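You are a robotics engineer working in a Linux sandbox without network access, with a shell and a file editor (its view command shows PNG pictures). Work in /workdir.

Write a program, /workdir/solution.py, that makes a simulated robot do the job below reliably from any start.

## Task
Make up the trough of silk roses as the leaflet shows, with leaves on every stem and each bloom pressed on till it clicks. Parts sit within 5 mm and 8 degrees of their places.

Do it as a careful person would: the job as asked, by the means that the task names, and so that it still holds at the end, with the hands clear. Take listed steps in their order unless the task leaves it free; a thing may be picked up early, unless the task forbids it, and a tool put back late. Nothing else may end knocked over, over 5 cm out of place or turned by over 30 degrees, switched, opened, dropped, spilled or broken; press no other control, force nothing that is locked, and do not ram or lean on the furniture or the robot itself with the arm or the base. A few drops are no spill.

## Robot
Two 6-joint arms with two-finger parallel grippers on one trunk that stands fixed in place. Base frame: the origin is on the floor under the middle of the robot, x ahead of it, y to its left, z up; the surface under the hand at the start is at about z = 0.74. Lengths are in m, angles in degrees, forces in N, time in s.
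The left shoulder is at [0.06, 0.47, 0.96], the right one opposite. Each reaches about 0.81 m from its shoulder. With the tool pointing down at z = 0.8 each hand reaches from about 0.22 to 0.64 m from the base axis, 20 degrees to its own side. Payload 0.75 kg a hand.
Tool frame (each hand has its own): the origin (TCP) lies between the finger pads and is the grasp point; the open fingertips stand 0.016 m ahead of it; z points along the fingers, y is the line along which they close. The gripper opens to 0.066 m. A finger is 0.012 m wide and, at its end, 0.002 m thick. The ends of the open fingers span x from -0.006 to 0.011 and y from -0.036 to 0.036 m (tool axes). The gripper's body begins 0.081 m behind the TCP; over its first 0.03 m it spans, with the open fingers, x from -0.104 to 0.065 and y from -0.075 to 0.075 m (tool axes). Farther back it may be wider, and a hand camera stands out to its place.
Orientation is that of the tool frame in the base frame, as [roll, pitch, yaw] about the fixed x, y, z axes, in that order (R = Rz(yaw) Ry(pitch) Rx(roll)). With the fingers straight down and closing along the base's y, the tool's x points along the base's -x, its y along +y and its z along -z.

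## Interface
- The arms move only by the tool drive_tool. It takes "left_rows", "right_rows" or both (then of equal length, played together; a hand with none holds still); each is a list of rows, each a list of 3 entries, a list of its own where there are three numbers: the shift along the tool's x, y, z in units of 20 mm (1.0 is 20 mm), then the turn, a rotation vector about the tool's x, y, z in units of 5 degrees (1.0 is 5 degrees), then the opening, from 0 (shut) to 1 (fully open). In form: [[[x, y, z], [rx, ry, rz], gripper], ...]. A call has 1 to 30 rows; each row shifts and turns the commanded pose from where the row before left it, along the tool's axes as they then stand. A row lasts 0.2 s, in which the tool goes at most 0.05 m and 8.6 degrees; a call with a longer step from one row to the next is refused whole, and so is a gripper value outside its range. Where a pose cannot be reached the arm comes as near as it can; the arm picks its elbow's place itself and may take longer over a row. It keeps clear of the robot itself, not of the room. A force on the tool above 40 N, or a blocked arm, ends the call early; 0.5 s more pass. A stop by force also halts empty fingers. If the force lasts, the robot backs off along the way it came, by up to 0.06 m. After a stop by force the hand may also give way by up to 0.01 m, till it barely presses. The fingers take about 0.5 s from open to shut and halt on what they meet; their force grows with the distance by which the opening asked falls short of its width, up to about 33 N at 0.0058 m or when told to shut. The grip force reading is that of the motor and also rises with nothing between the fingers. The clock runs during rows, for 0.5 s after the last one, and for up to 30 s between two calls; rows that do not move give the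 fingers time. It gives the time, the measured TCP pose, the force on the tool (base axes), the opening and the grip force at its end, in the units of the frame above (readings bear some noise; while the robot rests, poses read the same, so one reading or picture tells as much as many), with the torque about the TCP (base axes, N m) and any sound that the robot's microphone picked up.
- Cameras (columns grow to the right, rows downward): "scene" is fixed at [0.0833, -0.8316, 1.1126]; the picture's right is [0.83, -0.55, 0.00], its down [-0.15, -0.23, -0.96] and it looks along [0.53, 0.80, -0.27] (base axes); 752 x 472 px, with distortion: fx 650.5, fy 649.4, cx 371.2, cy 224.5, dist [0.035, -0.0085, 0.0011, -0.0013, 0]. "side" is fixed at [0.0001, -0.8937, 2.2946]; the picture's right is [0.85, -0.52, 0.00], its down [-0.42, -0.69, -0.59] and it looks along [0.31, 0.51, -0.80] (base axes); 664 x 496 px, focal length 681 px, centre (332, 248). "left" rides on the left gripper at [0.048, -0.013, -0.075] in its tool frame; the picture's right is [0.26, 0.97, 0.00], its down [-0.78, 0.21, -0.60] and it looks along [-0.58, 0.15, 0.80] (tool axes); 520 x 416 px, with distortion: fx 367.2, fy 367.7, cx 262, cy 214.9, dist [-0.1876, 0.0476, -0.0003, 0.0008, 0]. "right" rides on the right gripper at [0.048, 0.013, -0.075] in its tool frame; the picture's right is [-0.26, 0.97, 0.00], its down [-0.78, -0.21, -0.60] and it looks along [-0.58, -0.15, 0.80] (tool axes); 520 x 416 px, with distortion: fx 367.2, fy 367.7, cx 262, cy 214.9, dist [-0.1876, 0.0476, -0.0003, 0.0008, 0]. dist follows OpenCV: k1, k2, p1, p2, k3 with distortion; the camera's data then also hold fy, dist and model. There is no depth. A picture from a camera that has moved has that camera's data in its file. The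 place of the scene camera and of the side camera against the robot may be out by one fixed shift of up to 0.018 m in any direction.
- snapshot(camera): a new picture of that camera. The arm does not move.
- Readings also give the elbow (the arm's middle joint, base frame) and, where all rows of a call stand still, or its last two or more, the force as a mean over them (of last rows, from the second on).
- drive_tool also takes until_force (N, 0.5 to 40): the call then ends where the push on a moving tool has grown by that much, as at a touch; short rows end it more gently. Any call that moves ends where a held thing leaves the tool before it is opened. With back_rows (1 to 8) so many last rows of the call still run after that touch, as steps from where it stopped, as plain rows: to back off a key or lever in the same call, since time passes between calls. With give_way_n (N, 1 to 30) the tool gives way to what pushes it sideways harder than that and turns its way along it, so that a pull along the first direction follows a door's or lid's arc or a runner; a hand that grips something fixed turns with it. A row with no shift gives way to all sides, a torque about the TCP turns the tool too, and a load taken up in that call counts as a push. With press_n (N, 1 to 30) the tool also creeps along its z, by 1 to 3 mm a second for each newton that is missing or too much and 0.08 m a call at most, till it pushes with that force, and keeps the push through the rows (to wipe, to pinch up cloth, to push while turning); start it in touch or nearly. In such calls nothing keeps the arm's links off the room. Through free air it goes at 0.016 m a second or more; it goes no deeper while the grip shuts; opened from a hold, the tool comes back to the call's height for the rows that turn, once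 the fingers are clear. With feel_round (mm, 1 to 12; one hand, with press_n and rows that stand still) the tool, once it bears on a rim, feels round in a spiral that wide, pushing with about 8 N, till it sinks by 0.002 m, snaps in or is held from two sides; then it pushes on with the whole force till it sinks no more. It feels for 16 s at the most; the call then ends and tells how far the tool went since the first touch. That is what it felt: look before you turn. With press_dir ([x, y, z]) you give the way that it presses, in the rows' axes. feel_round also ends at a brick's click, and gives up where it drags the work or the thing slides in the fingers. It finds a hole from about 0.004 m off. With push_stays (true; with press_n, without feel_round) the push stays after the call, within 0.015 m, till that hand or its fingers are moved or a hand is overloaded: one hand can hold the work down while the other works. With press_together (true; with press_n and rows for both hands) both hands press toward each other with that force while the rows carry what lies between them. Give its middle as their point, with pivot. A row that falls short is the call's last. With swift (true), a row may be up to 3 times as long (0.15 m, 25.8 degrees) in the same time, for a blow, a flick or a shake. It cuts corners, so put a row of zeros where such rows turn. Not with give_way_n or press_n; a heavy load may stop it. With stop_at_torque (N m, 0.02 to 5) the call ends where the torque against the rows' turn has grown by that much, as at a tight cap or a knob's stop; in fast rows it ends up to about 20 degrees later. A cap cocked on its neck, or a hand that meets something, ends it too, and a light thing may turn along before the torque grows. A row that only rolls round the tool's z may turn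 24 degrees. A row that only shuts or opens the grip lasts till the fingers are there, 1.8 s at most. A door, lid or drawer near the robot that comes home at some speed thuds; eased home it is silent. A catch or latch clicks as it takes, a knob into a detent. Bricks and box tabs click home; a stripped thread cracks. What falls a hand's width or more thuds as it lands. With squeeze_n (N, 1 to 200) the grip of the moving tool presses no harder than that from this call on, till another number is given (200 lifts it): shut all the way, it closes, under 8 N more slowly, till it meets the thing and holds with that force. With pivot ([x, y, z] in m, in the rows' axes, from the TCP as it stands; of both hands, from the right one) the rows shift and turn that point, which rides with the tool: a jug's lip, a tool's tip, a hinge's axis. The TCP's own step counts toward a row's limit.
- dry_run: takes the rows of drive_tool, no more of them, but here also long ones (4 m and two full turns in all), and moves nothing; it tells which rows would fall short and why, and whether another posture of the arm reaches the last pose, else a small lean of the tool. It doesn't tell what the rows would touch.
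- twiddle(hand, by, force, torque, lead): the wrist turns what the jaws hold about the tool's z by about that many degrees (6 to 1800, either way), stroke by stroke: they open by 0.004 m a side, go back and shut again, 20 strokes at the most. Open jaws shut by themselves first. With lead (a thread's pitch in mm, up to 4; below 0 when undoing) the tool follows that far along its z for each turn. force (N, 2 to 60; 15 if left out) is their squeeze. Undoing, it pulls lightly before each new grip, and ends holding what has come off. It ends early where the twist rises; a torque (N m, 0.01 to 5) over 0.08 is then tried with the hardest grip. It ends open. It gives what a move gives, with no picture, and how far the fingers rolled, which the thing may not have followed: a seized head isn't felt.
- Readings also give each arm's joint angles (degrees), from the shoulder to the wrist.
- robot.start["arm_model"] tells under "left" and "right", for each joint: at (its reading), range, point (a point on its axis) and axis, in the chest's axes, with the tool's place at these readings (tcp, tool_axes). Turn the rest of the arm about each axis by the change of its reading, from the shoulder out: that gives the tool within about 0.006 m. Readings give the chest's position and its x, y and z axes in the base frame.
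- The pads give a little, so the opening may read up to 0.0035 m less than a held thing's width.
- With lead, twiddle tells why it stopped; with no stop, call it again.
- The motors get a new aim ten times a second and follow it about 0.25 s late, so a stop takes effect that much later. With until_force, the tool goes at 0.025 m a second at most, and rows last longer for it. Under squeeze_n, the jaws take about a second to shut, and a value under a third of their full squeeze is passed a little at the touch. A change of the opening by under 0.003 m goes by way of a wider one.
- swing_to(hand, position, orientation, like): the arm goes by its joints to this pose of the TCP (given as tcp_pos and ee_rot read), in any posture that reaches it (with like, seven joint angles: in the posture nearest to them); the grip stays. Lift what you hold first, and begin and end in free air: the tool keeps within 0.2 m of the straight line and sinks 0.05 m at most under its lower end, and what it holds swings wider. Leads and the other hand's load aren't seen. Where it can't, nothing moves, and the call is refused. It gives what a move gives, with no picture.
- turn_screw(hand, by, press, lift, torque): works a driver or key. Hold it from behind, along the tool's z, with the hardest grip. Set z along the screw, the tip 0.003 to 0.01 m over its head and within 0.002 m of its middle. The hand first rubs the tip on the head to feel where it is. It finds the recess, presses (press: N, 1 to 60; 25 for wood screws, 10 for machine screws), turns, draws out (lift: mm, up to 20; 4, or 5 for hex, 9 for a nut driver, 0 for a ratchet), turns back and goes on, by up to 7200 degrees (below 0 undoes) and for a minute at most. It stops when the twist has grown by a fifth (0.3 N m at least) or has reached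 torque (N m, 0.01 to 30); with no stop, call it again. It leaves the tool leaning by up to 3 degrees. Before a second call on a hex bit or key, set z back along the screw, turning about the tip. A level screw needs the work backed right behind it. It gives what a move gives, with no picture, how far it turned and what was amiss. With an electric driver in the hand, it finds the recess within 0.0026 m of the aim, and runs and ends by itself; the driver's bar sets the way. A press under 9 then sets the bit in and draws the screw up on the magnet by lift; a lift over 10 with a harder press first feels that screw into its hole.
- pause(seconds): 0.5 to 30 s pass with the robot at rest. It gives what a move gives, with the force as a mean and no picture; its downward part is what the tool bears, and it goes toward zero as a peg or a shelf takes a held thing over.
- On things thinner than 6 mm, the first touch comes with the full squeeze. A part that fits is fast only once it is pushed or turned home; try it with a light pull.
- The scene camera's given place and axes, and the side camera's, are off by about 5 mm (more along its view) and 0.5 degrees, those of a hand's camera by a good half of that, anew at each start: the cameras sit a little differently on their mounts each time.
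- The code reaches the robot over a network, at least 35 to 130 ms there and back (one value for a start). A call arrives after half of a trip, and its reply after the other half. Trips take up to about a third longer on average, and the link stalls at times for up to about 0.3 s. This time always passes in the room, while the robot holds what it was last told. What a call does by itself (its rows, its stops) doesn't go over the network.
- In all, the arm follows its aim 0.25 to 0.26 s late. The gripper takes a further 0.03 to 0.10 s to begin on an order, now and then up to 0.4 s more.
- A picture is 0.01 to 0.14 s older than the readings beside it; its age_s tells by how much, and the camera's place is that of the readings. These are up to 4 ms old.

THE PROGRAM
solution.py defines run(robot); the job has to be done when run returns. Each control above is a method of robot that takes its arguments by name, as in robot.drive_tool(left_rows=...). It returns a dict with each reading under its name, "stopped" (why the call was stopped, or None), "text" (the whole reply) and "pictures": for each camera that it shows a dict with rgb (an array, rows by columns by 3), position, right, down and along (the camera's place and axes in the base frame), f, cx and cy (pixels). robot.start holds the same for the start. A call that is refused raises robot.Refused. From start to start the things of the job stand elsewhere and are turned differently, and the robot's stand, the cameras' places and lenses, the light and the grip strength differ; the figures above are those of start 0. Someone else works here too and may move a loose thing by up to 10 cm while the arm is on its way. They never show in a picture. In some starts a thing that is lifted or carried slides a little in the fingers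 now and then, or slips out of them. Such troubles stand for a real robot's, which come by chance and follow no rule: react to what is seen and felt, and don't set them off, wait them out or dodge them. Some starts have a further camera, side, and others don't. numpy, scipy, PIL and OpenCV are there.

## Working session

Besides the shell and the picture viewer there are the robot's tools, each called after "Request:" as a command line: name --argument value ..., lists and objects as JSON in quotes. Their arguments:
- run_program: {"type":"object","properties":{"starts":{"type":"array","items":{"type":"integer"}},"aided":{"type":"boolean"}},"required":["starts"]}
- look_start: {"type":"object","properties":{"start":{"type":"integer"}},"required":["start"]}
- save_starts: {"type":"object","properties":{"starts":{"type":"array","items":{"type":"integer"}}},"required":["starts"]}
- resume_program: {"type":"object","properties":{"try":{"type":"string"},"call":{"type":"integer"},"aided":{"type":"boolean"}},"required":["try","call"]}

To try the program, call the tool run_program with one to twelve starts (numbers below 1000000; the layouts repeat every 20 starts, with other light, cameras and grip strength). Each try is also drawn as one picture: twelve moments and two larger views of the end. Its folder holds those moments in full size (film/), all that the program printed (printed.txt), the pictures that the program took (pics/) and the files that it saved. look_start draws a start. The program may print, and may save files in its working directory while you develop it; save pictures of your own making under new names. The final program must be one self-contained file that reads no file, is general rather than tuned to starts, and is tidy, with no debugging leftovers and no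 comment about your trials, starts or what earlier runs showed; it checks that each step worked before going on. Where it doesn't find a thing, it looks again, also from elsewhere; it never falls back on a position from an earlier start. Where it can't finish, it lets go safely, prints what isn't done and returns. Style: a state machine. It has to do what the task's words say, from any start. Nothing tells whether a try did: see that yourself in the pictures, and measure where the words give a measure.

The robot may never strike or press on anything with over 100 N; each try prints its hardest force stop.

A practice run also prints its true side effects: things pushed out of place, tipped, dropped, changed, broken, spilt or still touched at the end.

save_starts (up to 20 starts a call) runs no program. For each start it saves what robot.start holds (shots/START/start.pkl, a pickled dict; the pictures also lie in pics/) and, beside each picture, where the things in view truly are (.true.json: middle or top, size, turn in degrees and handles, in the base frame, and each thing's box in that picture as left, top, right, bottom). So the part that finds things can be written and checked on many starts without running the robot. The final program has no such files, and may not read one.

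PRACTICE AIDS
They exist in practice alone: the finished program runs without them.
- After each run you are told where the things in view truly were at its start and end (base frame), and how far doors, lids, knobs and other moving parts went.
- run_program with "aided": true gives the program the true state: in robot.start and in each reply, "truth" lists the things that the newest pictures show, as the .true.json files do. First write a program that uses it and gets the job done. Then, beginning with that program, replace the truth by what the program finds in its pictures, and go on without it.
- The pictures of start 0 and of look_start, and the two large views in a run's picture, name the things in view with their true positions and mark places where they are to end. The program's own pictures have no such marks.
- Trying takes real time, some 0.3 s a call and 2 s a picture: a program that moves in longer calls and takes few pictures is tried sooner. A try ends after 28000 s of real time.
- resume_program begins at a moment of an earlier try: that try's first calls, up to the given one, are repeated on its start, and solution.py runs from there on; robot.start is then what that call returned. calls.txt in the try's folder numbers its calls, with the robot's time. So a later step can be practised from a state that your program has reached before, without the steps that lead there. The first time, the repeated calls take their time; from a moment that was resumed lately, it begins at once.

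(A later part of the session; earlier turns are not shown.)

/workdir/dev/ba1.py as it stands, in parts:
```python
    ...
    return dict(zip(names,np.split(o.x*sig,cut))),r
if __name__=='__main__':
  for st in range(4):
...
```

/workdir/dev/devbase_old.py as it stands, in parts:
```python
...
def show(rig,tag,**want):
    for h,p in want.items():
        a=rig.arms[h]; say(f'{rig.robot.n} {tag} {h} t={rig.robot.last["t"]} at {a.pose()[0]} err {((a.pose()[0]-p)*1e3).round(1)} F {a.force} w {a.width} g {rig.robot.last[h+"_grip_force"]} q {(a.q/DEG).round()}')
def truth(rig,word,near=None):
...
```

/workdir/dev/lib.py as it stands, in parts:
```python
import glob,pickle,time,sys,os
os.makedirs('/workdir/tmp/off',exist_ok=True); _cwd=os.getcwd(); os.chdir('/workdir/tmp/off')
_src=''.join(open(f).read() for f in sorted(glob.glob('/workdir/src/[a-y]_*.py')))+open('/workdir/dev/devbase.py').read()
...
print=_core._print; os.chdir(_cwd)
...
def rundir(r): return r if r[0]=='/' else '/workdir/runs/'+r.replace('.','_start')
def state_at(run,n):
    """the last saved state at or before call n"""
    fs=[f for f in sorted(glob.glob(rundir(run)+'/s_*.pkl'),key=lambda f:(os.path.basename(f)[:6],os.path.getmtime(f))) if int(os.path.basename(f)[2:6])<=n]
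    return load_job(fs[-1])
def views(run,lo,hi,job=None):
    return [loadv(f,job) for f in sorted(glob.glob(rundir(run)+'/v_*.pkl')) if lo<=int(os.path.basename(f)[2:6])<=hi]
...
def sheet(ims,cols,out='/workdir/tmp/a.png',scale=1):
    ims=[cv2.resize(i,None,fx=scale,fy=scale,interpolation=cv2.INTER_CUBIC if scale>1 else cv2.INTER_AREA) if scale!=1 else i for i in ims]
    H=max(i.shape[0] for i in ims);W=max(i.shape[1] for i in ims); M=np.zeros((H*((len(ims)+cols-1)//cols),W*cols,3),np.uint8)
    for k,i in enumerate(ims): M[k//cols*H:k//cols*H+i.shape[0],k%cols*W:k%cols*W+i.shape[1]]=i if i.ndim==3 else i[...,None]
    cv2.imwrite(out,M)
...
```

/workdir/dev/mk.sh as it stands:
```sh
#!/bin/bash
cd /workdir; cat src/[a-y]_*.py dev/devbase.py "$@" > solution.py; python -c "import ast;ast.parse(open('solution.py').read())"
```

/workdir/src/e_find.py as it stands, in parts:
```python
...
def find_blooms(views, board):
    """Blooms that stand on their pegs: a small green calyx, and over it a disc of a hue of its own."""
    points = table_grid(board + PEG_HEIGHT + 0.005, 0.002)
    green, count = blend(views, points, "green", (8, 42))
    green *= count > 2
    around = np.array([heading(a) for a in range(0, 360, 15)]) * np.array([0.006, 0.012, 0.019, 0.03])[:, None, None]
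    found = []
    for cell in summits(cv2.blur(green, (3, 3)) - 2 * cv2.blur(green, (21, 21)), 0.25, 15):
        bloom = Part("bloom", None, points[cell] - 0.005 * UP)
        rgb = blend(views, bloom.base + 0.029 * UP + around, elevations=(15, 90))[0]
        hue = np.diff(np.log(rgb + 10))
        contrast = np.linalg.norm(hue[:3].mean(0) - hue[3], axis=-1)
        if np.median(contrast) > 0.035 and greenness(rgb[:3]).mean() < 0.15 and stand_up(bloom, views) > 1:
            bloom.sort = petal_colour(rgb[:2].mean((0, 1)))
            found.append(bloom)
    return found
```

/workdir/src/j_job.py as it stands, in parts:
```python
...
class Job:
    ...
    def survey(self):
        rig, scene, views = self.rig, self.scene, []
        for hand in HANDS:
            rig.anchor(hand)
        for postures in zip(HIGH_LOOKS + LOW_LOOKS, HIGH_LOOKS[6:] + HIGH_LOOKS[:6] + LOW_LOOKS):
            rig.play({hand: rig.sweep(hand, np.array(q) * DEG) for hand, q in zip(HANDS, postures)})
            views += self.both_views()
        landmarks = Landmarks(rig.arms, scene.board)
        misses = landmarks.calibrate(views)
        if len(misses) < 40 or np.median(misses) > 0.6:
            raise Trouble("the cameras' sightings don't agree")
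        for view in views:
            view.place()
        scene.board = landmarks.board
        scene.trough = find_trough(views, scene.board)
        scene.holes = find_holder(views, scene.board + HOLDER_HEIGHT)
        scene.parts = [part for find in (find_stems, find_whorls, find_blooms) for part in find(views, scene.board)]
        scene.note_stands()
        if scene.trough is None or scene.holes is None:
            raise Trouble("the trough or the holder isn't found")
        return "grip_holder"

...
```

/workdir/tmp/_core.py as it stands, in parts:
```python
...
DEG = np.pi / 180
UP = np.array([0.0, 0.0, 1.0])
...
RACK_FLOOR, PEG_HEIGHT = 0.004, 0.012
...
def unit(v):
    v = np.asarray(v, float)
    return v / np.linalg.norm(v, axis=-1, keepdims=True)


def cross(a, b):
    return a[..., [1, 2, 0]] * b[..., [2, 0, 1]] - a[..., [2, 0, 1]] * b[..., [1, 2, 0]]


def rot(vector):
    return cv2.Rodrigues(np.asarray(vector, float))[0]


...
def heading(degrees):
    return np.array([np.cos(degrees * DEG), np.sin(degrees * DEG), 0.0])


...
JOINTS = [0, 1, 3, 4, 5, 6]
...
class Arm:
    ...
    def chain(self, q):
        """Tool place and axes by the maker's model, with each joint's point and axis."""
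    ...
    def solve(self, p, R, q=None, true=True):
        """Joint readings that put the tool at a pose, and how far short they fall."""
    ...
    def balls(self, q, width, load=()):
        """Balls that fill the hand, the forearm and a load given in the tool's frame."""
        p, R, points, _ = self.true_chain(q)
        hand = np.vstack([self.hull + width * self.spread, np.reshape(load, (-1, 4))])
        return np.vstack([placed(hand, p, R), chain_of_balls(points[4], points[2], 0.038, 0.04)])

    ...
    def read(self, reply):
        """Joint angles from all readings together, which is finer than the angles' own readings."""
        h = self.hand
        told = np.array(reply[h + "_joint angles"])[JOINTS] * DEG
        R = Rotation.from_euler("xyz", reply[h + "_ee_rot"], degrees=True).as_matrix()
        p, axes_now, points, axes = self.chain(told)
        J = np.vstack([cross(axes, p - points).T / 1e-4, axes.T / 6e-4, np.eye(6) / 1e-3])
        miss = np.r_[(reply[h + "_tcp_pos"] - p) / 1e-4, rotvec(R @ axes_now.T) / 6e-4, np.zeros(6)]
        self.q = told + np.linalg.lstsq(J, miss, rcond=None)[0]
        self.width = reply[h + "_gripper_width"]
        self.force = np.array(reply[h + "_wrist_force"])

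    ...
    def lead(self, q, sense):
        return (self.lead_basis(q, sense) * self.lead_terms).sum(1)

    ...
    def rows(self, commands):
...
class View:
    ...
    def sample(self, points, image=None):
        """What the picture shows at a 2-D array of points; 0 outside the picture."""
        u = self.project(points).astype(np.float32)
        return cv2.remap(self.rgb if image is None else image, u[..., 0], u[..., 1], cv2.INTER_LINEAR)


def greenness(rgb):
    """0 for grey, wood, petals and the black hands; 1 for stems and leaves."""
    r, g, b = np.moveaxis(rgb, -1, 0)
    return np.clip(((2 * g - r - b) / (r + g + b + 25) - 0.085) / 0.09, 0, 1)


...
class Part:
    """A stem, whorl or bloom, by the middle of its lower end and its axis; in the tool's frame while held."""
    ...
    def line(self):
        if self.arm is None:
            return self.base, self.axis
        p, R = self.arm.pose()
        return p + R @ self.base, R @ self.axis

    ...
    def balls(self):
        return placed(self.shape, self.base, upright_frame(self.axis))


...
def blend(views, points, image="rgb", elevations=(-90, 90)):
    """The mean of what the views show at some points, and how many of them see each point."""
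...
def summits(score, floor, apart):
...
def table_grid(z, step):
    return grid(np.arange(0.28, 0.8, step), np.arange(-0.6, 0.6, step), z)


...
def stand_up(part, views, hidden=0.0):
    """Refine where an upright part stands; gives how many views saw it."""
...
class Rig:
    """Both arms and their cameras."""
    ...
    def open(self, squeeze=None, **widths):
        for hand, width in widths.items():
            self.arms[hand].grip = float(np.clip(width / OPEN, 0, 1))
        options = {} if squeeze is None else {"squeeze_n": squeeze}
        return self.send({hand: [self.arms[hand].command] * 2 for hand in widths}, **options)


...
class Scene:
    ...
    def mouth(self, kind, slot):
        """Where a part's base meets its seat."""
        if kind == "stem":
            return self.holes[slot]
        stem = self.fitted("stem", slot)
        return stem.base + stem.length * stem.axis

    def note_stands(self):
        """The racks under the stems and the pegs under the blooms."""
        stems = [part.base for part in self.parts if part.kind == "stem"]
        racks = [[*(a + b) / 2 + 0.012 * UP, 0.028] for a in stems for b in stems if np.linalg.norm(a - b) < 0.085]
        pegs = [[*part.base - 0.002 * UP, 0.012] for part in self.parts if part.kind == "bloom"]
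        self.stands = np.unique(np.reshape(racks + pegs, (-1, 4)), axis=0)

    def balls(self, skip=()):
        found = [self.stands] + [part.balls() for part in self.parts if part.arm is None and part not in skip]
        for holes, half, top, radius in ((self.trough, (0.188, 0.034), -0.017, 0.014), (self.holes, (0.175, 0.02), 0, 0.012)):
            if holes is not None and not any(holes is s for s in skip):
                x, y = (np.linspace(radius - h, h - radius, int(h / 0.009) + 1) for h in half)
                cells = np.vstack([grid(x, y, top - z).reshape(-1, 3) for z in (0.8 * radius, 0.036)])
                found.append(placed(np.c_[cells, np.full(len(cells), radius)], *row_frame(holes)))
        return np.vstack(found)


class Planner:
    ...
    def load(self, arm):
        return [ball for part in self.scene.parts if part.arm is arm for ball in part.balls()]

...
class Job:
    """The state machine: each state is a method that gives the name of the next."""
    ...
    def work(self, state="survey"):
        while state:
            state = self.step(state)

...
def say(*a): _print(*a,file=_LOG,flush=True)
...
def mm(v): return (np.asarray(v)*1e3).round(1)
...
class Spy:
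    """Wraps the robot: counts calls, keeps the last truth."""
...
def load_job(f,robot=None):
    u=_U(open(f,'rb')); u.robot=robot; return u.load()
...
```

View /workdir/tmp/a.png

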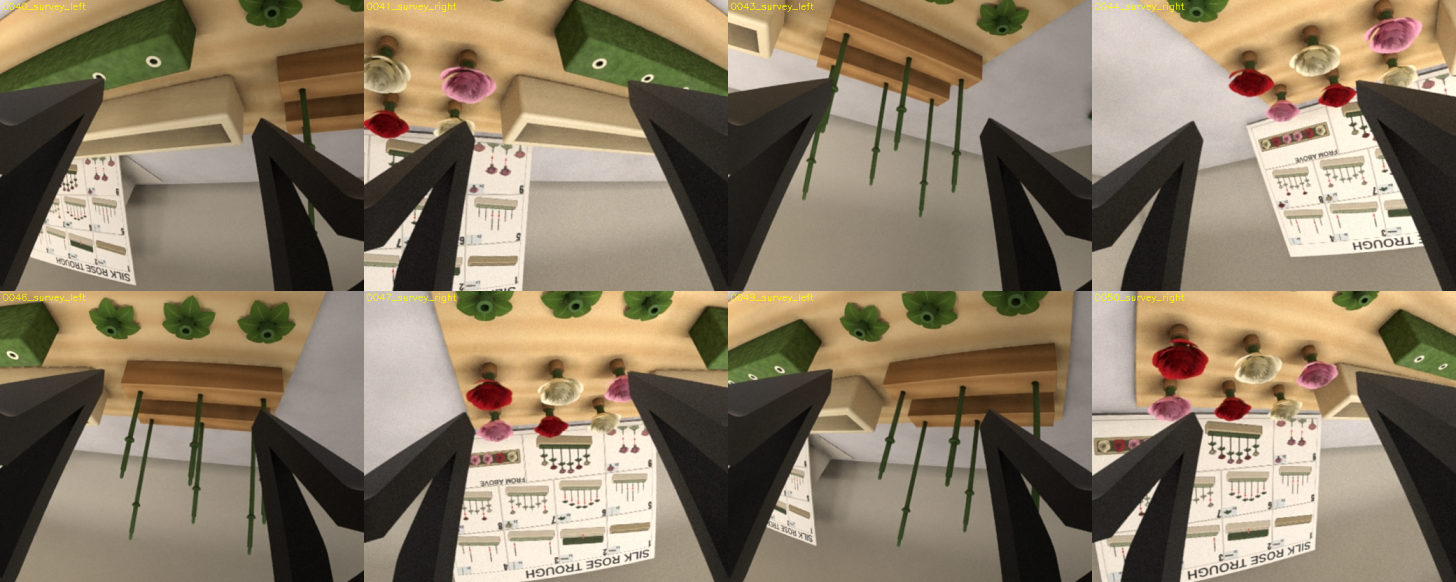

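```bash
cd /workdir && python - <<'E'
import json,glob
for st in (0,1,10):
    S={}
    for f in glob.glob(f'shots/{st}/pics/*.true.json'):
        T=json.load(open(f)); T=T['things'] if isinstance(T,dict) else T
        for t in T:
            if 'bloom' in t['name']: S[tuple(t['centre'][:2])]=t['name'][:5]
    print(st,S)
s=open('src/h_plan.py').read()
s=s.replace('''        found = [self.stands] + [part.balls() for part in self.parts if part.arm is None and part not in skip]
''','''        skipped = {id(thing) for thing in skip}
        found = [self.stands] + [part.balls() for part in self.parts if part.arm is None and id(part) not in skipped]
''').replace("not any(holes is s for s in skip)","id(holes) not in skipped")
open('src/h_plan.py','w').write(s)
E
cat > dev/fake.py <<'E'
"""Kinematic stand-in: runs the job from a saved state with the pictures bypassed."""
from lib import *
import _core as C
class Fake:
    class Refused(Exception): pass
    def __init__(s,job):
        import copy
        s.job=job; s.A={h:copy.deepcopy(a) for h,a in job.rig.arms.items()}; s.t=0; s.start={}; s.worst={}
    def reply(s,text=''):
        r=dict(t=round(s.t,1),stopped=None,text=text,truth=[])
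        for h,a in s.A.items():
            p,R=a.chain(a.q)[:2]; q=np.zeros(7); q[JOINTS]=a.q/DEG; w=a.grip*.066; J=s.job
            if a.grip==0:
                if J.holds: w=.04
                elif J.part.kind=='bloom': w=.011 if R[2,2]>0 else .048
                else: w=.004 if J.part.kind=='stem' else .012
            r.update({h+'_tcp_pos':p,h+'_ee_rot':Rotation.from_matrix(R).as_euler('xyz',degrees=True),h+'_joint angles':q,h+'_gripper_width':w,h+'_wrist_force':[0,0,0],h+'_grip_force':0})
        return r
    def go(s,a,p,R):
        c,e=a.solve(p,R,a.command,true=False); assert e<.003,('reach',a.hand,p)
        if np.abs(c-a.command).max()>25*DEG: say('joint jump',a.hand,(a.command/DEG).round(),(c/DEG).round())
        a.command=c; a.commanded=p,R
        for _ in range(2): a.q=np.clip(a.q,c-a.lead(a.q,np.ones(6)),c-a.lead(a.q,-np.ones(6)))
    def drive_tool(s,left_rows=None,right_rows=None,**kw):
        n=len(left_rows or right_rows); assert n<=30
        for k in range(n):
            for h,rows in(('left',left_rows),('right',right_rows)):
                if not rows: continue
                a=s.A[h]; d,w,g=rows[k]; assert np.linalg.norm(d)<=2.5 and np.linalg.norm(w)<=1.72; p,R=a.commanded; s.go(a,p+R@d*.02,R@rot(np.array(w)*5*DEG)); a.grip=g
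        s.t+=.2*n+.6; return s.reply()
    def swing_to(s,hand,position,orientation,like=None):
        a=s.A[hand]; a.command=np.array(like)[JOINTS]*DEG; s.go(a,np.array(position),Rotation.from_euler('xyz',orientation,degrees=True).as_matrix()); return s.reply()
    def pause(s,seconds): return s.reply()
def bypass():
    C.Rig.look=lambda rig,h:None; C.adjust_row=lambda v,h,s:(h,6); C.Job.spot=lambda *a:True; C.Job.gauge=lambda *a:None; C.Job.sight_stem=lambda *a:[1]
    C.Rig.heard=lambda rig,*w:'snap' in w and rig.robot.r.job.part.line()[0][2]<rig.robot.r.job.scene.mouth('bloom',rig.robot.r.job.steps[0][2])[2]-.01
if __name__=='__main__':
    f=sorted(glob.glob(rundir(sys.argv[1])+f'/s_{int(sys.argv[2]):04d}_*'))[0]; job=load_job(f); os.chdir('/workdir/tmp/off'); [os.remove(x) for x in glob.glob('s_*')]
    job.scene.parts=[p for p in job.scene.parts if not(p.kind=='bloom' and p.base[1]>0)]; job.scene.note_stands()
    job.rig.robot=Spy(Fake(job)); bypass()
    try: job.work(os.path.basename(f)[7:-4])
    finally: os.system('grep -v "align->\\|press->\\|release->\\|verify->" /workdir/tmp/off/log.txt | cut -c1-150')
E
cd dev; time python fake.py 015.1 50 2>&1 | tail -70
```

```text
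0 {(0.621, -0.235): 'cream', (0.536, -0.388): 'red r'}
1 {(0.621, -0.235): 'cream', (0.536, -0.388): 'red r'}
10 {(0.621, -0.235): 'cream', (0.536, -0.388): 'red r'}
0 grip_holder->seat_holder t=15 cpu 0.5 
6 seat_holder->choose t=28 cpu 0.3 [0. 0. 0. 0. 0. 0.]
12 choose->pick t=28 cpu 0.5 ('stem', 'short', 0) cost 0.9 from [0.551 0.343] left dip 22 spin -15 pass False q [ 13.  23. 139.   3. -51.   1.]
12 pick->approach t=42 cpu 0.5 w 0.004 hold [ 0.  0. -0.] dip 22.0 
17 approach->align t=48 cpu 0.3 spin -11 [ 38.  28. 100.  68. -30. -49.] [ 43.  48.  48.  17.  50. -27.]
26 choose->pick t=63 cpu 0.4 ('stem', 'short', 5) cost 4.6 from [0.551 0.271] left dip 22 spin -12 pass True q [ 29.  18. 133.  29. -42. -12.]
26 pick->hand_over t=74 cpu 0.3 w 0.004 hold [-0.  0.  0.] dip 22.0 
31 hand_over->approach t=96 cpu 1.2 w 0.004 hold [-0.  0.  0.] dip 22.0 
39 approach->align t=102 cpu 0.4 spin 52 [49. 50. 49.  3. 44.  1.] [ 24.  29.  97. -68. -30.  57.]
48 choose->pick t=117 cpu 0.6 ('stem', 'medium', 1) cost 0.9 from [0.553 0.417] left dip 22 spin -6 pass False q [  5.  22. 141.   3. -53.   1.]
48 pick->approach t=131 cpu 1.1 w 0.004 hold [-0.  0.  0.] dip 22.0 
53 approach->align t=141 cpu 0.6 spin -15 [ 42.  33.  91.  75. -28. -57.] [ 38.  50.  48.  24.  52. -40.]
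62 choose->pick t=156 cpu 0.6 ('stem', 'medium', 4) cost 4.8 from [0.623 0.344] left dip 22 spin 7 pass True q [ 25.  20. 118.  59. -38. -35.]
62 pick->hand_over t=167 cpu 0.4 w 0.004 hold [-0.  0.  0.] dip 22.0 
67 hand_over->approach t=195 cpu 1.6 w 0.004 hold [-0.  0. -0.] dip 22.0 
76 approach->align t=202 cpu 0.4 spin 17 [ 37.  34.  75.  26.  39. -37.] [ 45.  35.  87.  76. -28. -60.]
85 choose->pick t=217 cpu 0.7 ('stem', 'long', 2) cost 1.0 from [0.621 0.415] left dip 22 spin -6 pass False q [  4.  28. 127.   3. -43.   1.]
85 pick->approach t=229 cpu 0.3 w 0.004 hold [-0.  0.  0.] dip 22.0 
90 approach->align t=239 cpu 1.0 spin -20 [ 46.  39.  80.  84. -26. -68.] [ 36.  29.  84.  24.  36. -37.]
99 choose->pick t=254 cpu 0.8 ('stem', 'long', 3) cost 1.2 from [0.622 0.271] left dip 22 spin -10 pass False q [ 25.  31. 118.  28. -40. -12.]
99 pick->approach t=266 cpu 0.2 w 0.004 hold [-0.1  0.   0. ] dip 22.0 
104 approach->align t=273 cpu 1.8 spin -13 [ 52.  50.  57. -74.  37.  92.] [ 24.  30.  82.  36.  48. -65.]
113 choose->pick t=288 cpu 1.2 ('whorl', 'leaf', 0) cost 3.0 from [0.47 0.33] left dip 42 spin -29 pass False q [ 10.  18. 144. -23. -32.  11.]
113 pick->approach t=301 cpu 0.4 w 0.012 hold [-0.  0. -0.] dip 42.0 
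118 approach->align t=309 cpu 0.5 spin -11 [ 36.  24.  85. -35.  32.  53.] [ 41.  35.  70.  39.  31. -48.]
127 choose->pick t=324 cpu 1.1 ('whorl', 'leaf', 5) cost 2.2 from [ 0.44  -0.235] right dip 42 spin 12 pass False q [ 46.  19. 138.  54. -33. -22.]
127 pick->approach t=336 cpu 0.2 w 0.012 hold [ 0.  0. -0.] dip 42.0 
132 approach->align t=343 cpu 0.4 spin 52 [49. 45. 54.  3. 28.  2.] [ 26.  26.  81.  35.  33. -46.]
141 choose->pick t=358 cpu 0.9 ('whorl', 'leaf', 1) cost 2.9 from [0.47  0.405] left dip 42 spin 21 pass False q [ 29.  19. 140.  74. -38. -25.]
141 pick->approach t=371 cpu 0.3 w 0.012 hold [-0.  0. -0.] dip 42.0 
146 approach->align t=378 cpu 0.4 spin -15 [ 40.  29.  70. -27.  39.  44.] [ 32.  29.  74.  47.  42. -61.]
155 choose->pick t=394 cpu 0.7 ('whorl', 'leaf', 4) cost 2.7 from [ 0.44 -0.31] right dip 42 spin -7 pass False q [ 45.  18. 141.  73. -39. -26.]
155 pick->approach t=406 cpu 0.2 w 0.012 hold [-0.  0. -0.] dip 42.0 
160 approach->align t=414 cpu 0.5 spin 27 [ 30.  26.  80.  53.  41. -68.] [ 40.  30.  68. -17.  35.  26.]
169 choose->pick t=429 cpu 0.4 ('whorl', 'leaf', 2) cost 3.1 from [0.47  0.255] left dip 42 spin -8 pass False q [ 40.  21. 135.  57. -31. -24.]
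169 pick->approach t=442 cpu 0.3 w 0.012 hold [ 0.  0. -0.] dip 42.0 
174 approach->align t=450 cpu 0.5 spin -30 [ 42.  35.  55. -10.  44.  20.] [ 31.  39.  54.  44.  53. -58.]
183 choose->pick t=465 cpu 0.3 ('whorl', 'leaf', 3) cost 3.2 from [ 0.44  -0.385] right dip 42 spin -27 pass False q [ 40.  19. 139.  90. -45. -28.]
183 pick->approach t=480 cpu 0.5 w 0.012 hold [-0.  0. -0.] dip 42.0 
188 approach->align t=489 cpu 0.4 spin 41 [ 34.  26.  76.  39.  33. -46.] [41. 39. 47. -0. 45.  3.]
197 choose->pick t=504 cpu 1.1 ('bloom', 'cream', 0) cost 6.5 from [ 0.535 -0.312] right dip 50 spin 68 pass True q [   1.   28.  106.   56.   44. -10
197 pick->hand_over t=516 cpu 0.3 w 0.048 hold [-0.  0. -0.] dip 50.0 
202 hand_over->approach t=544 cpu 2.7 w 0.011 hold [ 0.  0. -0.] dip -12.0 
212 approach->align t=550 cpu 0.2 spin -41 [ 25.  36. 108. -12. -68.  10.] [51. 39. 63. -1. 24.  4.]
220 choose->pick t=561 cpu 0.4 ('bloom', 'cream', 5) cost 2.0 from [ 0.619 -0.236] right dip 66 spin 53 pass False q [ 17.  40.  73.  18.  47. -43.]
220 pick->approach t=575 cpu 0.3 w 0.048 hold [-0.2  0.  -0. ] dip 66.0 
225 approach->align t=583 cpu 0.3 spin 42 [ 67.  44.  53. -45.  54.  71.] [31. 39. 47.  5. 69. -9.]
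233 choose->pick t=595 cpu 0.5 ('bloom', 'red', 1) cost 9.0 from [ 0.535 -0.389] right dip 50 spin 40 pass True q [  -4.   19.  121.   72.   26. -104.
233 pick->hand_over t=607 cpu 0.2 w 0.048 hold [-0.  0. -0.] dip 50.0 
238 hand_over->approach t=637 cpu 1.3 w 0.011 hold [ 0.  0. -0.] dip -12.0 
248 approach->align t=644 cpu 0.2 spin -5 [ 47.  40.  90.  50. -66. -33.] [ 32.  29.  74.  47.  42. -61.]
256 choose->pick t=655 cpu 0.4 ('bloom', 'red', 4) cost 1.2 from [ 0.619 -0.313] right dip 50 spin 66 pass False q [  1.  39.  84.  49.  49. -92.]
256 pick->approach t=668 cpu 0.2 w 0.048 hold [-0.  0. -0.] dip 50.0 
261 approach->align t=677 cpu 0.4 spin 57 [ 34.  21.  87.  49.  30. -58.] [ 32.  37.  50.  18.  56. -26.]
269 choose->pick t=689 cpu 0.4 ('bloom', 'pink', 2) cost 6.8 from [ 0.619 -0.389] right dip 50 spin 38 pass True q [ -3.  30. 101.  58.  28. -85.]
269 pick->hand_over t=701 cpu 0.2 w 0.048 hold [-0.  0. -0.] dip 50.0 
274 hand_over->approach t=729 cpu 1.7 w 0.011 hold [ 0.  0. -0.] dip -12.0 
283 approach->align t=739 cpu 0.5 spin 10 [ 55.  54.  55.  73. -73. -63.] [ 25.  40.  50.  48.  65. -67.]
291 choose->pick t=751 cpu 0.3 ('bloom', 'pink', 3) cost 1.7 from [ 0.535 -0.235] right dip 35 spin 46 pass False q [ 14.  26. 124. -55. -33.  34.]
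291 pick->approach t=764 cpu 0.3 w 0.048 hold [ 0.  0. -0.] dip 35.0 
296 approach->align t=779 cpu 0.9 spin 61 [ 32.  18.  86.  44.  32. -52.] [ 35.  39.  48.  30.  43. -35.]
305 choose->finish t=791 cpu 0.0 
305 finish->None t=798 cpu 0.2 
real	0m39.823s
user	0m39.338s
sys	0m0.668s
```

```bash
cd /workdir/dev && cat > t7.py <<'E'
from lib import *
ims=[]
for run in sys.argv[1:]:
    job=state_at(run,50); V=views(run,0,50,job); board=job.scene.board
    points = table_grid(board + PEG_HEIGHT + 0.005, 0.002)
    green, count = blend(V, points, "green", (8, 42)); green *= count > 2
    around = np.array([heading(a) for a in range(0, 360, 15)]) * np.array([0.006, 0.012, 0.019, 0.03])[:, None, None]
    sc=cv2.blur(green, (3, 3)) - 2 * cv2.blur(green, (21, 21))
    for cell in summits(sc, 0.2, 15):
        bloom = Part("bloom", None, points[cell] - 0.005 * UP); b0=bloom.base.copy()
        rgb = blend(V, bloom.base + 0.029 * UP + around, elevations=(15, 90))[0]
        hue = np.diff(np.log(rgb + 10)); contrast = np.linalg.norm(hue[:3].mean(0) - hue[3], axis=-1)
        n=stand_up(bloom,V)
        print(run,mm(b0[:2]),mm(bloom.base[:2]),'sc %.2f cnt %d con %.3f green %.2f n %d'%(sc[cell],count[cell],np.median(contrast),greenness(rgb[:3]).mean(),n),rgb[:2].mean((0,1)).round())
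    if not ims:
      for p in job.scene.parts:
        if p.kind=='bloom' and p.base[1]<0:
            for v in [v for v in V if v.hand=='right'][-4:]+[v for v in V if v.hand=='right'][5:7]:
                side=unit(cross(UP,v.p-p.base)); pts=p.base+np.arange(45,-15,-.4)[:,None,None]*.001*UP+np.outer(np.arange(-28,28,.4)*.001,side)
                im=np.uint8(v.sample(pts))[:,:,::-1].copy(); im[:,70,2]=255; im[112,:,0]=255; ims.append(im)
sheet(ims,12)
E
python t7.py 015.0 015.1
```

```text
015.0 [ 614. -312.] [ 620.2 -311.7] sc 0.79 cnt 6 con 1.306 green 0.00 n 4 [85.  7. 10.]
015.0 [468. 306.] [467.5 306.1] sc 0.79 cnt 3 con 0.063 green 0.01 n 1 [164. 140.  92.]
015.0 [ 532. -312.] [ 536.  -311.6] sc 0.78 cnt 5 con 0.095 green 0.00 n 4 [155. 137.  97.]
015.0 [ 614. -388.] [ 620.5 -388.5] sc 0.71 cnt 7 con 0.499 green 0.00 n 3 [145.  77.  89.]
015.0 [ 530. -386.] [ 537.2 -389.4] sc 0.69 cnt 4 con 1.374 green 0.00 n 2 [85.  7. 10.]
015.0 [ 618. -236.] [ 621.2 -234.7] sc 0.57 cnt 10 con 0.079 green 0.00 n 5 [147. 130.  93.]
015.0 [ 532. -234.] [ 534.8 -235.4] sc 0.49 cnt 11 con 0.550 green 0.00 n 4 [136.  72.  83.]
015.0 [ 738. -304.] [ 738. -304.] sc 0.45 cnt 5 con 0.032 green 0.00 n 0 [201. 192. 172.]
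015.0 [786. 394.] [786. 394.] sc 0.43 cnt 3 con 0.068 green 0.08 n 0 [104. 103.  83.]
015.0 [792. 180.] [792. 180.] sc 0.31 cnt 4 con 0.019 green 0.00 n 0 [149. 143. 129.]
015.0 [790. 440.] [790. 440.] sc 0.31 cnt 3 con 0.084 green 0.22 n 0 [98. 98. 77.]
015.0 [708. 404.] [708. 404.] sc 0.29 cnt 3 con 0.031 green 0.01 n 0 [139. 136. 121.]
015.0 [760. 266.] [760. 266.] sc 0.25 cnt 4 con 0.013 green 0.00 n 0 [162. 155. 144.]
015.0 [708. 462.] [708. 462.] sc 0.25 cnt 4 con 0.011 green 0.00 n 0 [152. 145. 135.]
015.0 [628. 276.] [628.7 277.2] sc 0.23 cnt 7 con 0.088 green 0.01 n 2 [132. 110.  80.]
015.0 [664. 494.] [664. 494.] sc 0.23 cnt 4 con 0.013 green 0.00 n 0 [160. 153. 143.]
015.0 [648. 380.] [648.  380.1] sc 0.22 cnt 5 con 0.045 green 0.00 n 1 [169. 154. 132.]
015.0 [776. 500.] [776. 500.] sc 0.22 cnt 3 con 0.010 green 0.00 n 0 [127. 122. 109.]
015.0 [700. 520.] [700. 520.] sc 0.22 cnt 3 con 0.014 green 0.00 n 0 [160. 153. 142.]
015.0 [586. 422.] [585.6 424. ] sc 0.21 cnt 6 con 0.115 green 0.00 n 1 [113.  96.  70.]
015.0 [714. 278.] [715.5 282. ] sc 0.21 cnt 4 con 0.007 green 0.00 n 1 [165. 157. 147.]
015.1 [ 532. -312.] [ 535.5 -311.9] sc 0.84 cnt 5 con 0.086 green 0.00 n 4 [137. 121.  82.]
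015.1 [ 616. -314.] [ 619.4 -312.8] sc 0.80 cnt 6 con 1.414 green 0.00 n 4 [74.  5.  7.]
015.1 [ 618. -236.] [ 619.5 -235.9] sc 0.75 cnt 10 con 0.082 green 0.00 n 5 [137. 121.  83.]
015.1 [ 616. -388.] [ 619.2 -389.3] sc 0.74 cnt 6 con 0.512 green 0.00 n 3 [125.  65.  74.]
015.1 [ 530. -388.] [ 539.  -390.3] sc 0.71 cnt 4 con 1.360 green 0.00 n 2 [72.  5.  7.]
015.1 [ 440. -272.] [ 440. -272.] sc 0.61 cnt 3 con 0.057 green 0.17 n 0 [155. 140.  86.]
015.1 [ 532. -234.] [ 536.  -234.8] sc 0.54 cnt 9 con 0.553 green 0.00 n 4 [127.  66.  75.]
015.1 [778. 384.] [778. 384.] sc 0.37 cnt 3 con 0.052 green 0.01 n 0 [129. 122. 102.]
015.1 [ 746. -316.] [ 746. -316.] sc 0.36 cnt 4 con 0.024 green 0.01 n 0 [170. 162. 141.]
015.1 [712. 462.] [712. 462.] sc 0.32 cnt 3 con 0.028 green 0.00 n 0 [173. 166. 148.]
015.1 [712. 522.] [712. 522.] sc 0.24 cnt 3 con 0.021 green 0.00 n 0 [191. 181. 166.]
015.1 [634. 272.] [635.7 271. ] sc 0.24 cnt 7 con 0.080 green 0.03 n 2 [156. 135. 102.]
015.1 [690. 336.] [689.9 335. ] sc 0.23 cnt 5 con 0.021 green 0.00 n 1 [179. 171. 155.]
015.1 [588. 422.] [587.7 423.8] sc 0.23 cnt 6 con 0.121 green 0.00 n 1 [140. 115.  82.]
015.1 [712. 274.] [711.8 273.9] sc 0.22 cnt 5 con 0.009 green 0.00 n 2 [196. 185. 172.]
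015.1 [762. 486.] [762. 486.] sc 0.22 cnt 3 con 0.023 green 0.00 n 0 [182. 173. 158.]
015.1 [602. 550.] [602. 550.] sc 0.21 cnt 3 con 0.005 green 0.00 n 0 [202. 191. 178.]
```

View /workdir/tmp/a.png

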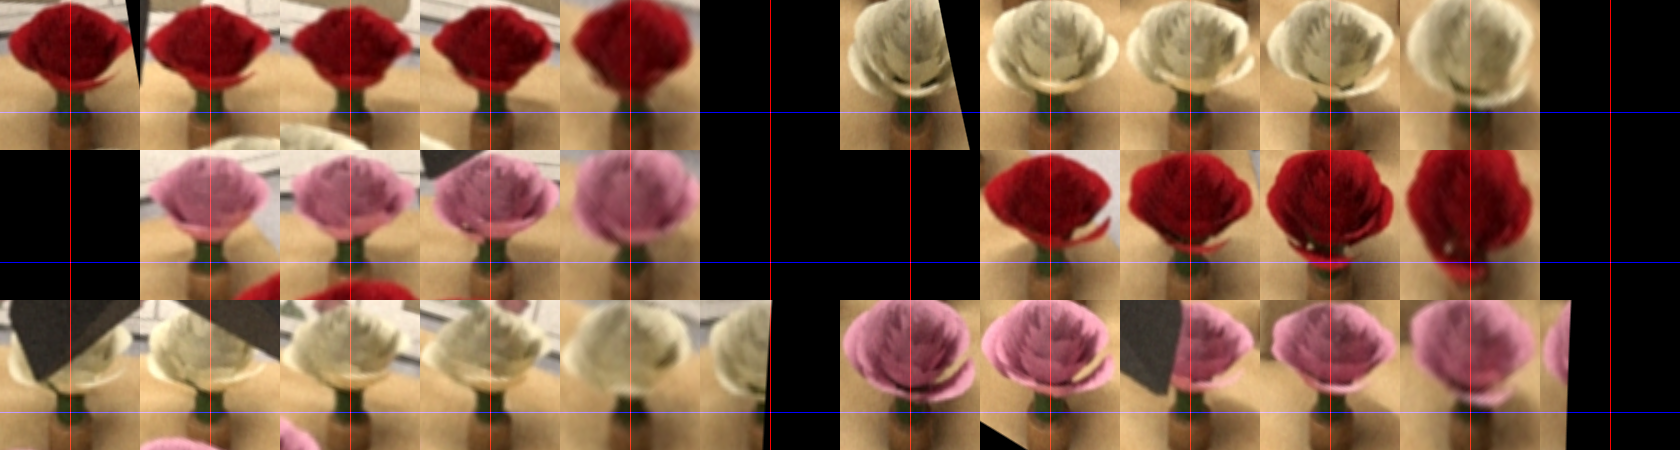

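```bash
cd /workdir && python - <<'E'
s=open('src/e_find.py').read()
s=s.replace("cv2.blur(green, (21, 21)), 0.25, 15)","cv2.blur(green, (21, 21)), 0.33, 15)")
s=s.rstrip()+'''


def find_parts(views, board):
    """Stems, whorls and blooms; where two finds share a place, the plainer kind counts."""
    found = []
    for find in (find_stems, find_whorls, find_blooms):
        found += [part for part in find(views, board)
                  if part.kind != "bloom" or all(np.linalg.norm(part.base - other.base) > 0.045 for other in found)]
    return found


'''
open('src/e_find.py','w').write(s)
s=open('src/j_job.py').read()
s=s.replace("[part for find in (find_stems, find_whorls, find_blooms) for part in find(views, scene.board)]","find_parts(views, scene.board)")
open('src/j_job.py','w').write(s)
E
echo > dev/x0.py; dev/mk.sh dev/x0.py
```

```text
(no output)
```

Request:
run_program --starts '[0,1,10,11]' --aided true

```text
start 0: the program ran to its end; ended at 462 s after 235 calls; force stops 0; side effects: none; picture: runs/016_start0/film.png
truly, at the start (base frame, m): stoneware trough middle [0.58, 0.01, 0.778], turned -90.0 degrees; green stem holder middle [0.46, 0.01, 0.776], turned -90.0 degrees; short stem middle [0.55, 0.343, 0.822], turned -90.0 degrees; leaf whorl middle [0.47, 0.405, 0.758], turned -90.0 degrees; medium stem middle [0.552, 0.416, 0.838], turned -90.0 degrees; leaf whorl middle [0.47, 0.33, 0.758], turned -73.0 degrees; long stem middle [0.618, 0.415, 0.853], turned -90.0 degrees; leaf whorl middle [0.47, 0.255, 0.758], turned -56.0 degrees; long stem middle [0.621, 0.271, 0.852], turned -90.0 degrees; leaf whorl middle [0.44, -0.235, 0.758], turned -39.0 degrees; medium stem middle [0.622, 0.344, 0.838], turned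 -90.0 degrees; leaf whorl middle [0.44, -0.31, 0.758], turned -22.0 degrees; short stem middle [0.55, 0.271, 0.822], turned -90.0 degrees; leaf whorl middle [0.44, -0.385, 0.758], turned -5.0 degrees; cream rose bloom middle [0.621, -0.235, 0.782], turned -90.0 degrees; red rose bloom middle [0.536, -0.388, 0.782], turned -40.0 degrees
truly, at the end (base frame, m): stoneware trough middle [0.58, 0.01, 0.778], turned -90.0 degrees; green stem holder middle [0.58, 0.009, 0.796], turned -90.0 degrees; short stem middle [0.58, 0.16, 0.853], turned -85.0 degrees; leaf whorl middle [0.47, 0.405, 0.758], turned -90.0 degrees; medium stem middle [0.579, 0.097, 0.868], turned -98.0 degrees; leaf whorl middle [0.47, 0.33, 0.758], turned -73.0 degrees; long stem middle [0.58, 0.04, 0.883], turned -101.0 degrees; leaf whorl middle [0.47, 0.255, 0.758], turned -56.0 degrees; long stem middle [0.579, -0.022, 0.883], turned -94.0 degrees; leaf whorl middle [0.44, -0.235, 0.758], turned -39.0 degrees; medium stem middle [0.578, -0.079, 0.868], turned 110.0 degrees; leaf whorl middle [0.44, -0.31, 0.758], turned -22.0 degrees; short stem middle [0.581, -0.139, 0.853], turned -165.0 degrees; leaf whorl middle [0.44, -0.385, 0.758], turned -5.0 degrees; cream rose bloom middle [0.621, -0.235, 0.782], turned -90.0 degrees; red rose bloom middle [0.536, -0.388, 0.782], turned -40.0 degrees
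left 12 t 461.5

start 1: the program ran to its end; ended at 428 s after 222 calls; force stops 0; side effects: none; picture: runs/016_start1/film.png
truly, at the start (base frame, m): stoneware trough middle [0.58, 0.01, 0.778], turned -90.0 degrees; green stem holder middle [0.46, 0.01, 0.776], turned -90.0 degrees; short stem middle [0.55, 0.343, 0.822], turned -90.0 degrees; leaf whorl middle [0.47, 0.405, 0.758], turned -90.0 degrees; medium stem middle [0.552, 0.416, 0.838], turned -90.0 degrees; leaf whorl middle [0.47, 0.33, 0.758], turned -73.0 degrees; long stem middle [0.618, 0.415, 0.853], turned -90.0 degrees; leaf whorl middle [0.47, 0.255, 0.758], turned -56.0 degrees; long stem middle [0.621, 0.271, 0.852], turned -90.0 degrees; leaf whorl middle [0.44, -0.235, 0.758], turned -39.0 degrees; medium stem middle [0.622, 0.344, 0.838], turned -90.0 degrees; leaf whorl middle [0.44, -0.31, 0.758], turned -22.0 degrees; short stem middle [0.55, 0.271, 0.822], turned -90.0 degrees; leaf whorl middle [0.44, -0.385, 0.758], turned -5.0 degrees; cream rose bloom middle [0.621, -0.235, 0.782], turned -90.0 degrees; red rose bloom middle [0.536, -0.388, 0.782], turned -40.0 degrees
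truly, at the end (base frame, m): stoneware trough middle [0.58, 0.01, 0.778], turned -90.0 degrees; green stem holder middle [0.581, 0.009, 0.796], turned -90.0 degrees; short stem middle [0.581, 0.16, 0.853], turned -86.0 degrees; leaf whorl middle [0.47, 0.405, 0.758], turned -90.0 degrees; medium stem middle [0.581, 0.1, 0.868], turned -99.0 degrees; leaf whorl middle [0.47, 0.33, 0.758], turned -73.0 degrees; long stem middle [0.58, 0.037, 0.883], turned -104.0 degrees; leaf whorl middle [0.47, 0.255, 0.758], turned -56.0 degrees; long stem middle [0.579, -0.022, 0.883], turned -103.0 degrees; leaf whorl middle [0.44, -0.235, 0.758], turned -39.0 degrees; medium stem middle [0.58, -0.081, 0.868], turned 109.0 degrees; leaf whorl middle [0.44, -0.31, 0.758], turned -22.0 degrees; short stem middle [0.58, -0.141, 0.853], turned -164.0 degrees; leaf whorl middle [0.44, -0.385, 0.758], turned -5.0 degrees; cream rose bloom middle [0.621, -0.235, 0.782], turned -90.0 degrees; red rose bloom middle [0.536, -0.388, 0.782], turned -40.0 degrees
left 12 t 427.9

start 10: the program ran to its end; ended at 469 s after 250 calls; force stops 0; side effects: none; picture: runs/016_start10/film.png
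truly, at the start (base frame, m): stoneware trough middle [0.58, 0.01, 0.778], turned -90.0 degrees; green stem holder middle [0.46, 0.01, 0.776], turned -90.0 degrees; short stem middle [0.55, 0.343, 0.822], turned -90.0 degrees; leaf whorl middle [0.47, 0.405, 0.758], turned -90.0 degrees; medium stem middle [0.552, 0.416, 0.838], turned -90.0 degrees; leaf whorl middle [0.47, 0.33, 0.758], turned -73.0 degrees; long stem middle [0.618, 0.415, 0.853], turned -90.0 degrees; leaf whorl middle [0.47, 0.255, 0.758], turned -56.0 degrees; long stem middle [0.621, 0.271, 0.852], turned -90.0 degrees; leaf whorl middle [0.44, -0.235, 0.758], turned -39.0 degrees; medium stem middle [0.622, 0.344, 0.838], turned -90.0 degrees; leaf whorl middle [0.44, -0.31, 0.758], turned -22.0 degrees; short stem middle [0.55, 0.271, 0.822], turned -90.0 degrees; leaf whorl middle [0.44, -0.385, 0.758], turned -5.0 degrees; cream rose bloom middle [0.621, -0.235, 0.782], turned -90.0 degrees; red rose bloom middle [0.536, -0.388, 0.782], turned -40.0 degrees
truly, at the end (base frame, m): stoneware trough middle [0.58, 0.01, 0.778], turned -90.0 degrees; green stem holder middle [0.581, 0.011, 0.796], turned -90.0 degrees; short stem middle [0.583, 0.16, 0.853], turned -84.0 degrees; leaf whorl middle [0.47, 0.405, 0.758], turned -90.0 degrees; medium stem middle [0.581, 0.102, 0.868], turned -100.0 degrees; leaf whorl middle [0.47, 0.33, 0.758], turned -73.0 degrees; long stem middle [0.581, 0.041, 0.883], turned -103.0 degrees; leaf whorl middle [0.47, 0.255, 0.758], turned -56.0 degrees; long stem middle [0.58, -0.021, 0.883], turned -94.0 degrees; leaf whorl middle [0.44, -0.235, 0.758], turned -39.0 degrees; medium stem middle [0.579, -0.077, 0.868], turned 112.0 degrees; leaf whorl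 middle [0.44, -0.31, 0.758], turned -22.0 degrees; short stem middle [0.58, -0.139, 0.853], turned -168.0 degrees; leaf whorl middle [0.44, -0.385, 0.758], turned -5.0 degrees; cream rose bloom middle [0.621, -0.235, 0.782], turned -90.0 degrees; red rose bloom middle [0.536, -0.388, 0.782], turned -40.0 degrees
left 12 t 469.2

start 11: the program ran to its end; ended at 278 s after 149 calls; force stops 0; side effects: none; picture: runs/016_start11/film.png
truly, at the start (base frame, m): stoneware trough middle [0.58, 0.01, 0.778], turned -90.0 degrees; green stem holder middle [0.46, 0.01, 0.776], turned -90.0 degrees; short stem middle [0.55, 0.343, 0.822], turned -90.0 degrees; leaf whorl middle [0.47, 0.405, 0.758], turned -90.0 degrees; medium stem middle [0.552, 0.416, 0.838], turned -90.0 degrees; leaf whorl middle [0.47, 0.33, 0.758], turned -73.0 degrees; long stem middle [0.618, 0.415, 0.853], turned -90.0 degrees; leaf whorl middle [0.47, 0.255, 0.758], turned -56.0 degrees; long stem middle [0.621, 0.271, 0.852], turned -90.0 degrees; leaf whorl middle [0.44, -0.235, 0.758], turned -39.0 degrees; medium stem middle [0.622, 0.344, 0.838], turned -90.0 degrees; leaf whorl middle [0.44, -0.31, 0.758], turned -22.0 degrees; short stem middle [0.55, 0.271, 0.822], turned -90.0 degrees; leaf whorl middle [0.44, -0.385, 0.758], turned -5.0 degrees; cream rose bloom middle [0.621, -0.235, 0.782], turned -90.0 degrees; red rose bloom middle [0.536, -0.388, 0.782], turned -40.0 degrees
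truly, at the end (base frame, m): stoneware trough middle [0.58, 0.01, 0.778], turned -90.0 degrees; green stem holder middle [0.579, 0.009, 0.796], turned -90.0 degrees; short stem middle [0.578, 0.159, 0.853], turned -89.0 degrees; leaf whorl middle [0.47, 0.405, 0.758], turned -90.0 degrees; medium stem middle [0.552, 0.416, 0.838], turned -90.0 degrees; leaf whorl middle [0.47, 0.33, 0.758], turned -73.0 degrees; long stem middle [0.618, 0.415, 0.853], turned -90.0 degrees; leaf whorl middle [0.47, 0.255, 0.758], turned -56.0 degrees; long stem middle [0.62, 0.271, 0.852], turned -90.0 degrees; leaf whorl middle [0.44, -0.235, 0.758], turned -39.0 degrees; medium stem middle [0.622, 0.344, 0.838], turned -90.0 degrees; leaf whorl middle [0.44, -0.31, 0.758], turned -22.0 degrees; short stem middle [0.579, -0.14, 0.853], turned -168.0 degrees; leaf whorl middle [0.44, -0.385, 0.758], turned -5.0 degrees; cream rose bloom middle [0.621, -0.235, 0.782], turned -90.0 degrees; red rose bloom middle [0.536, -0.388, 0.782], turned -40.0 degrees
left 16 t 277.8
```

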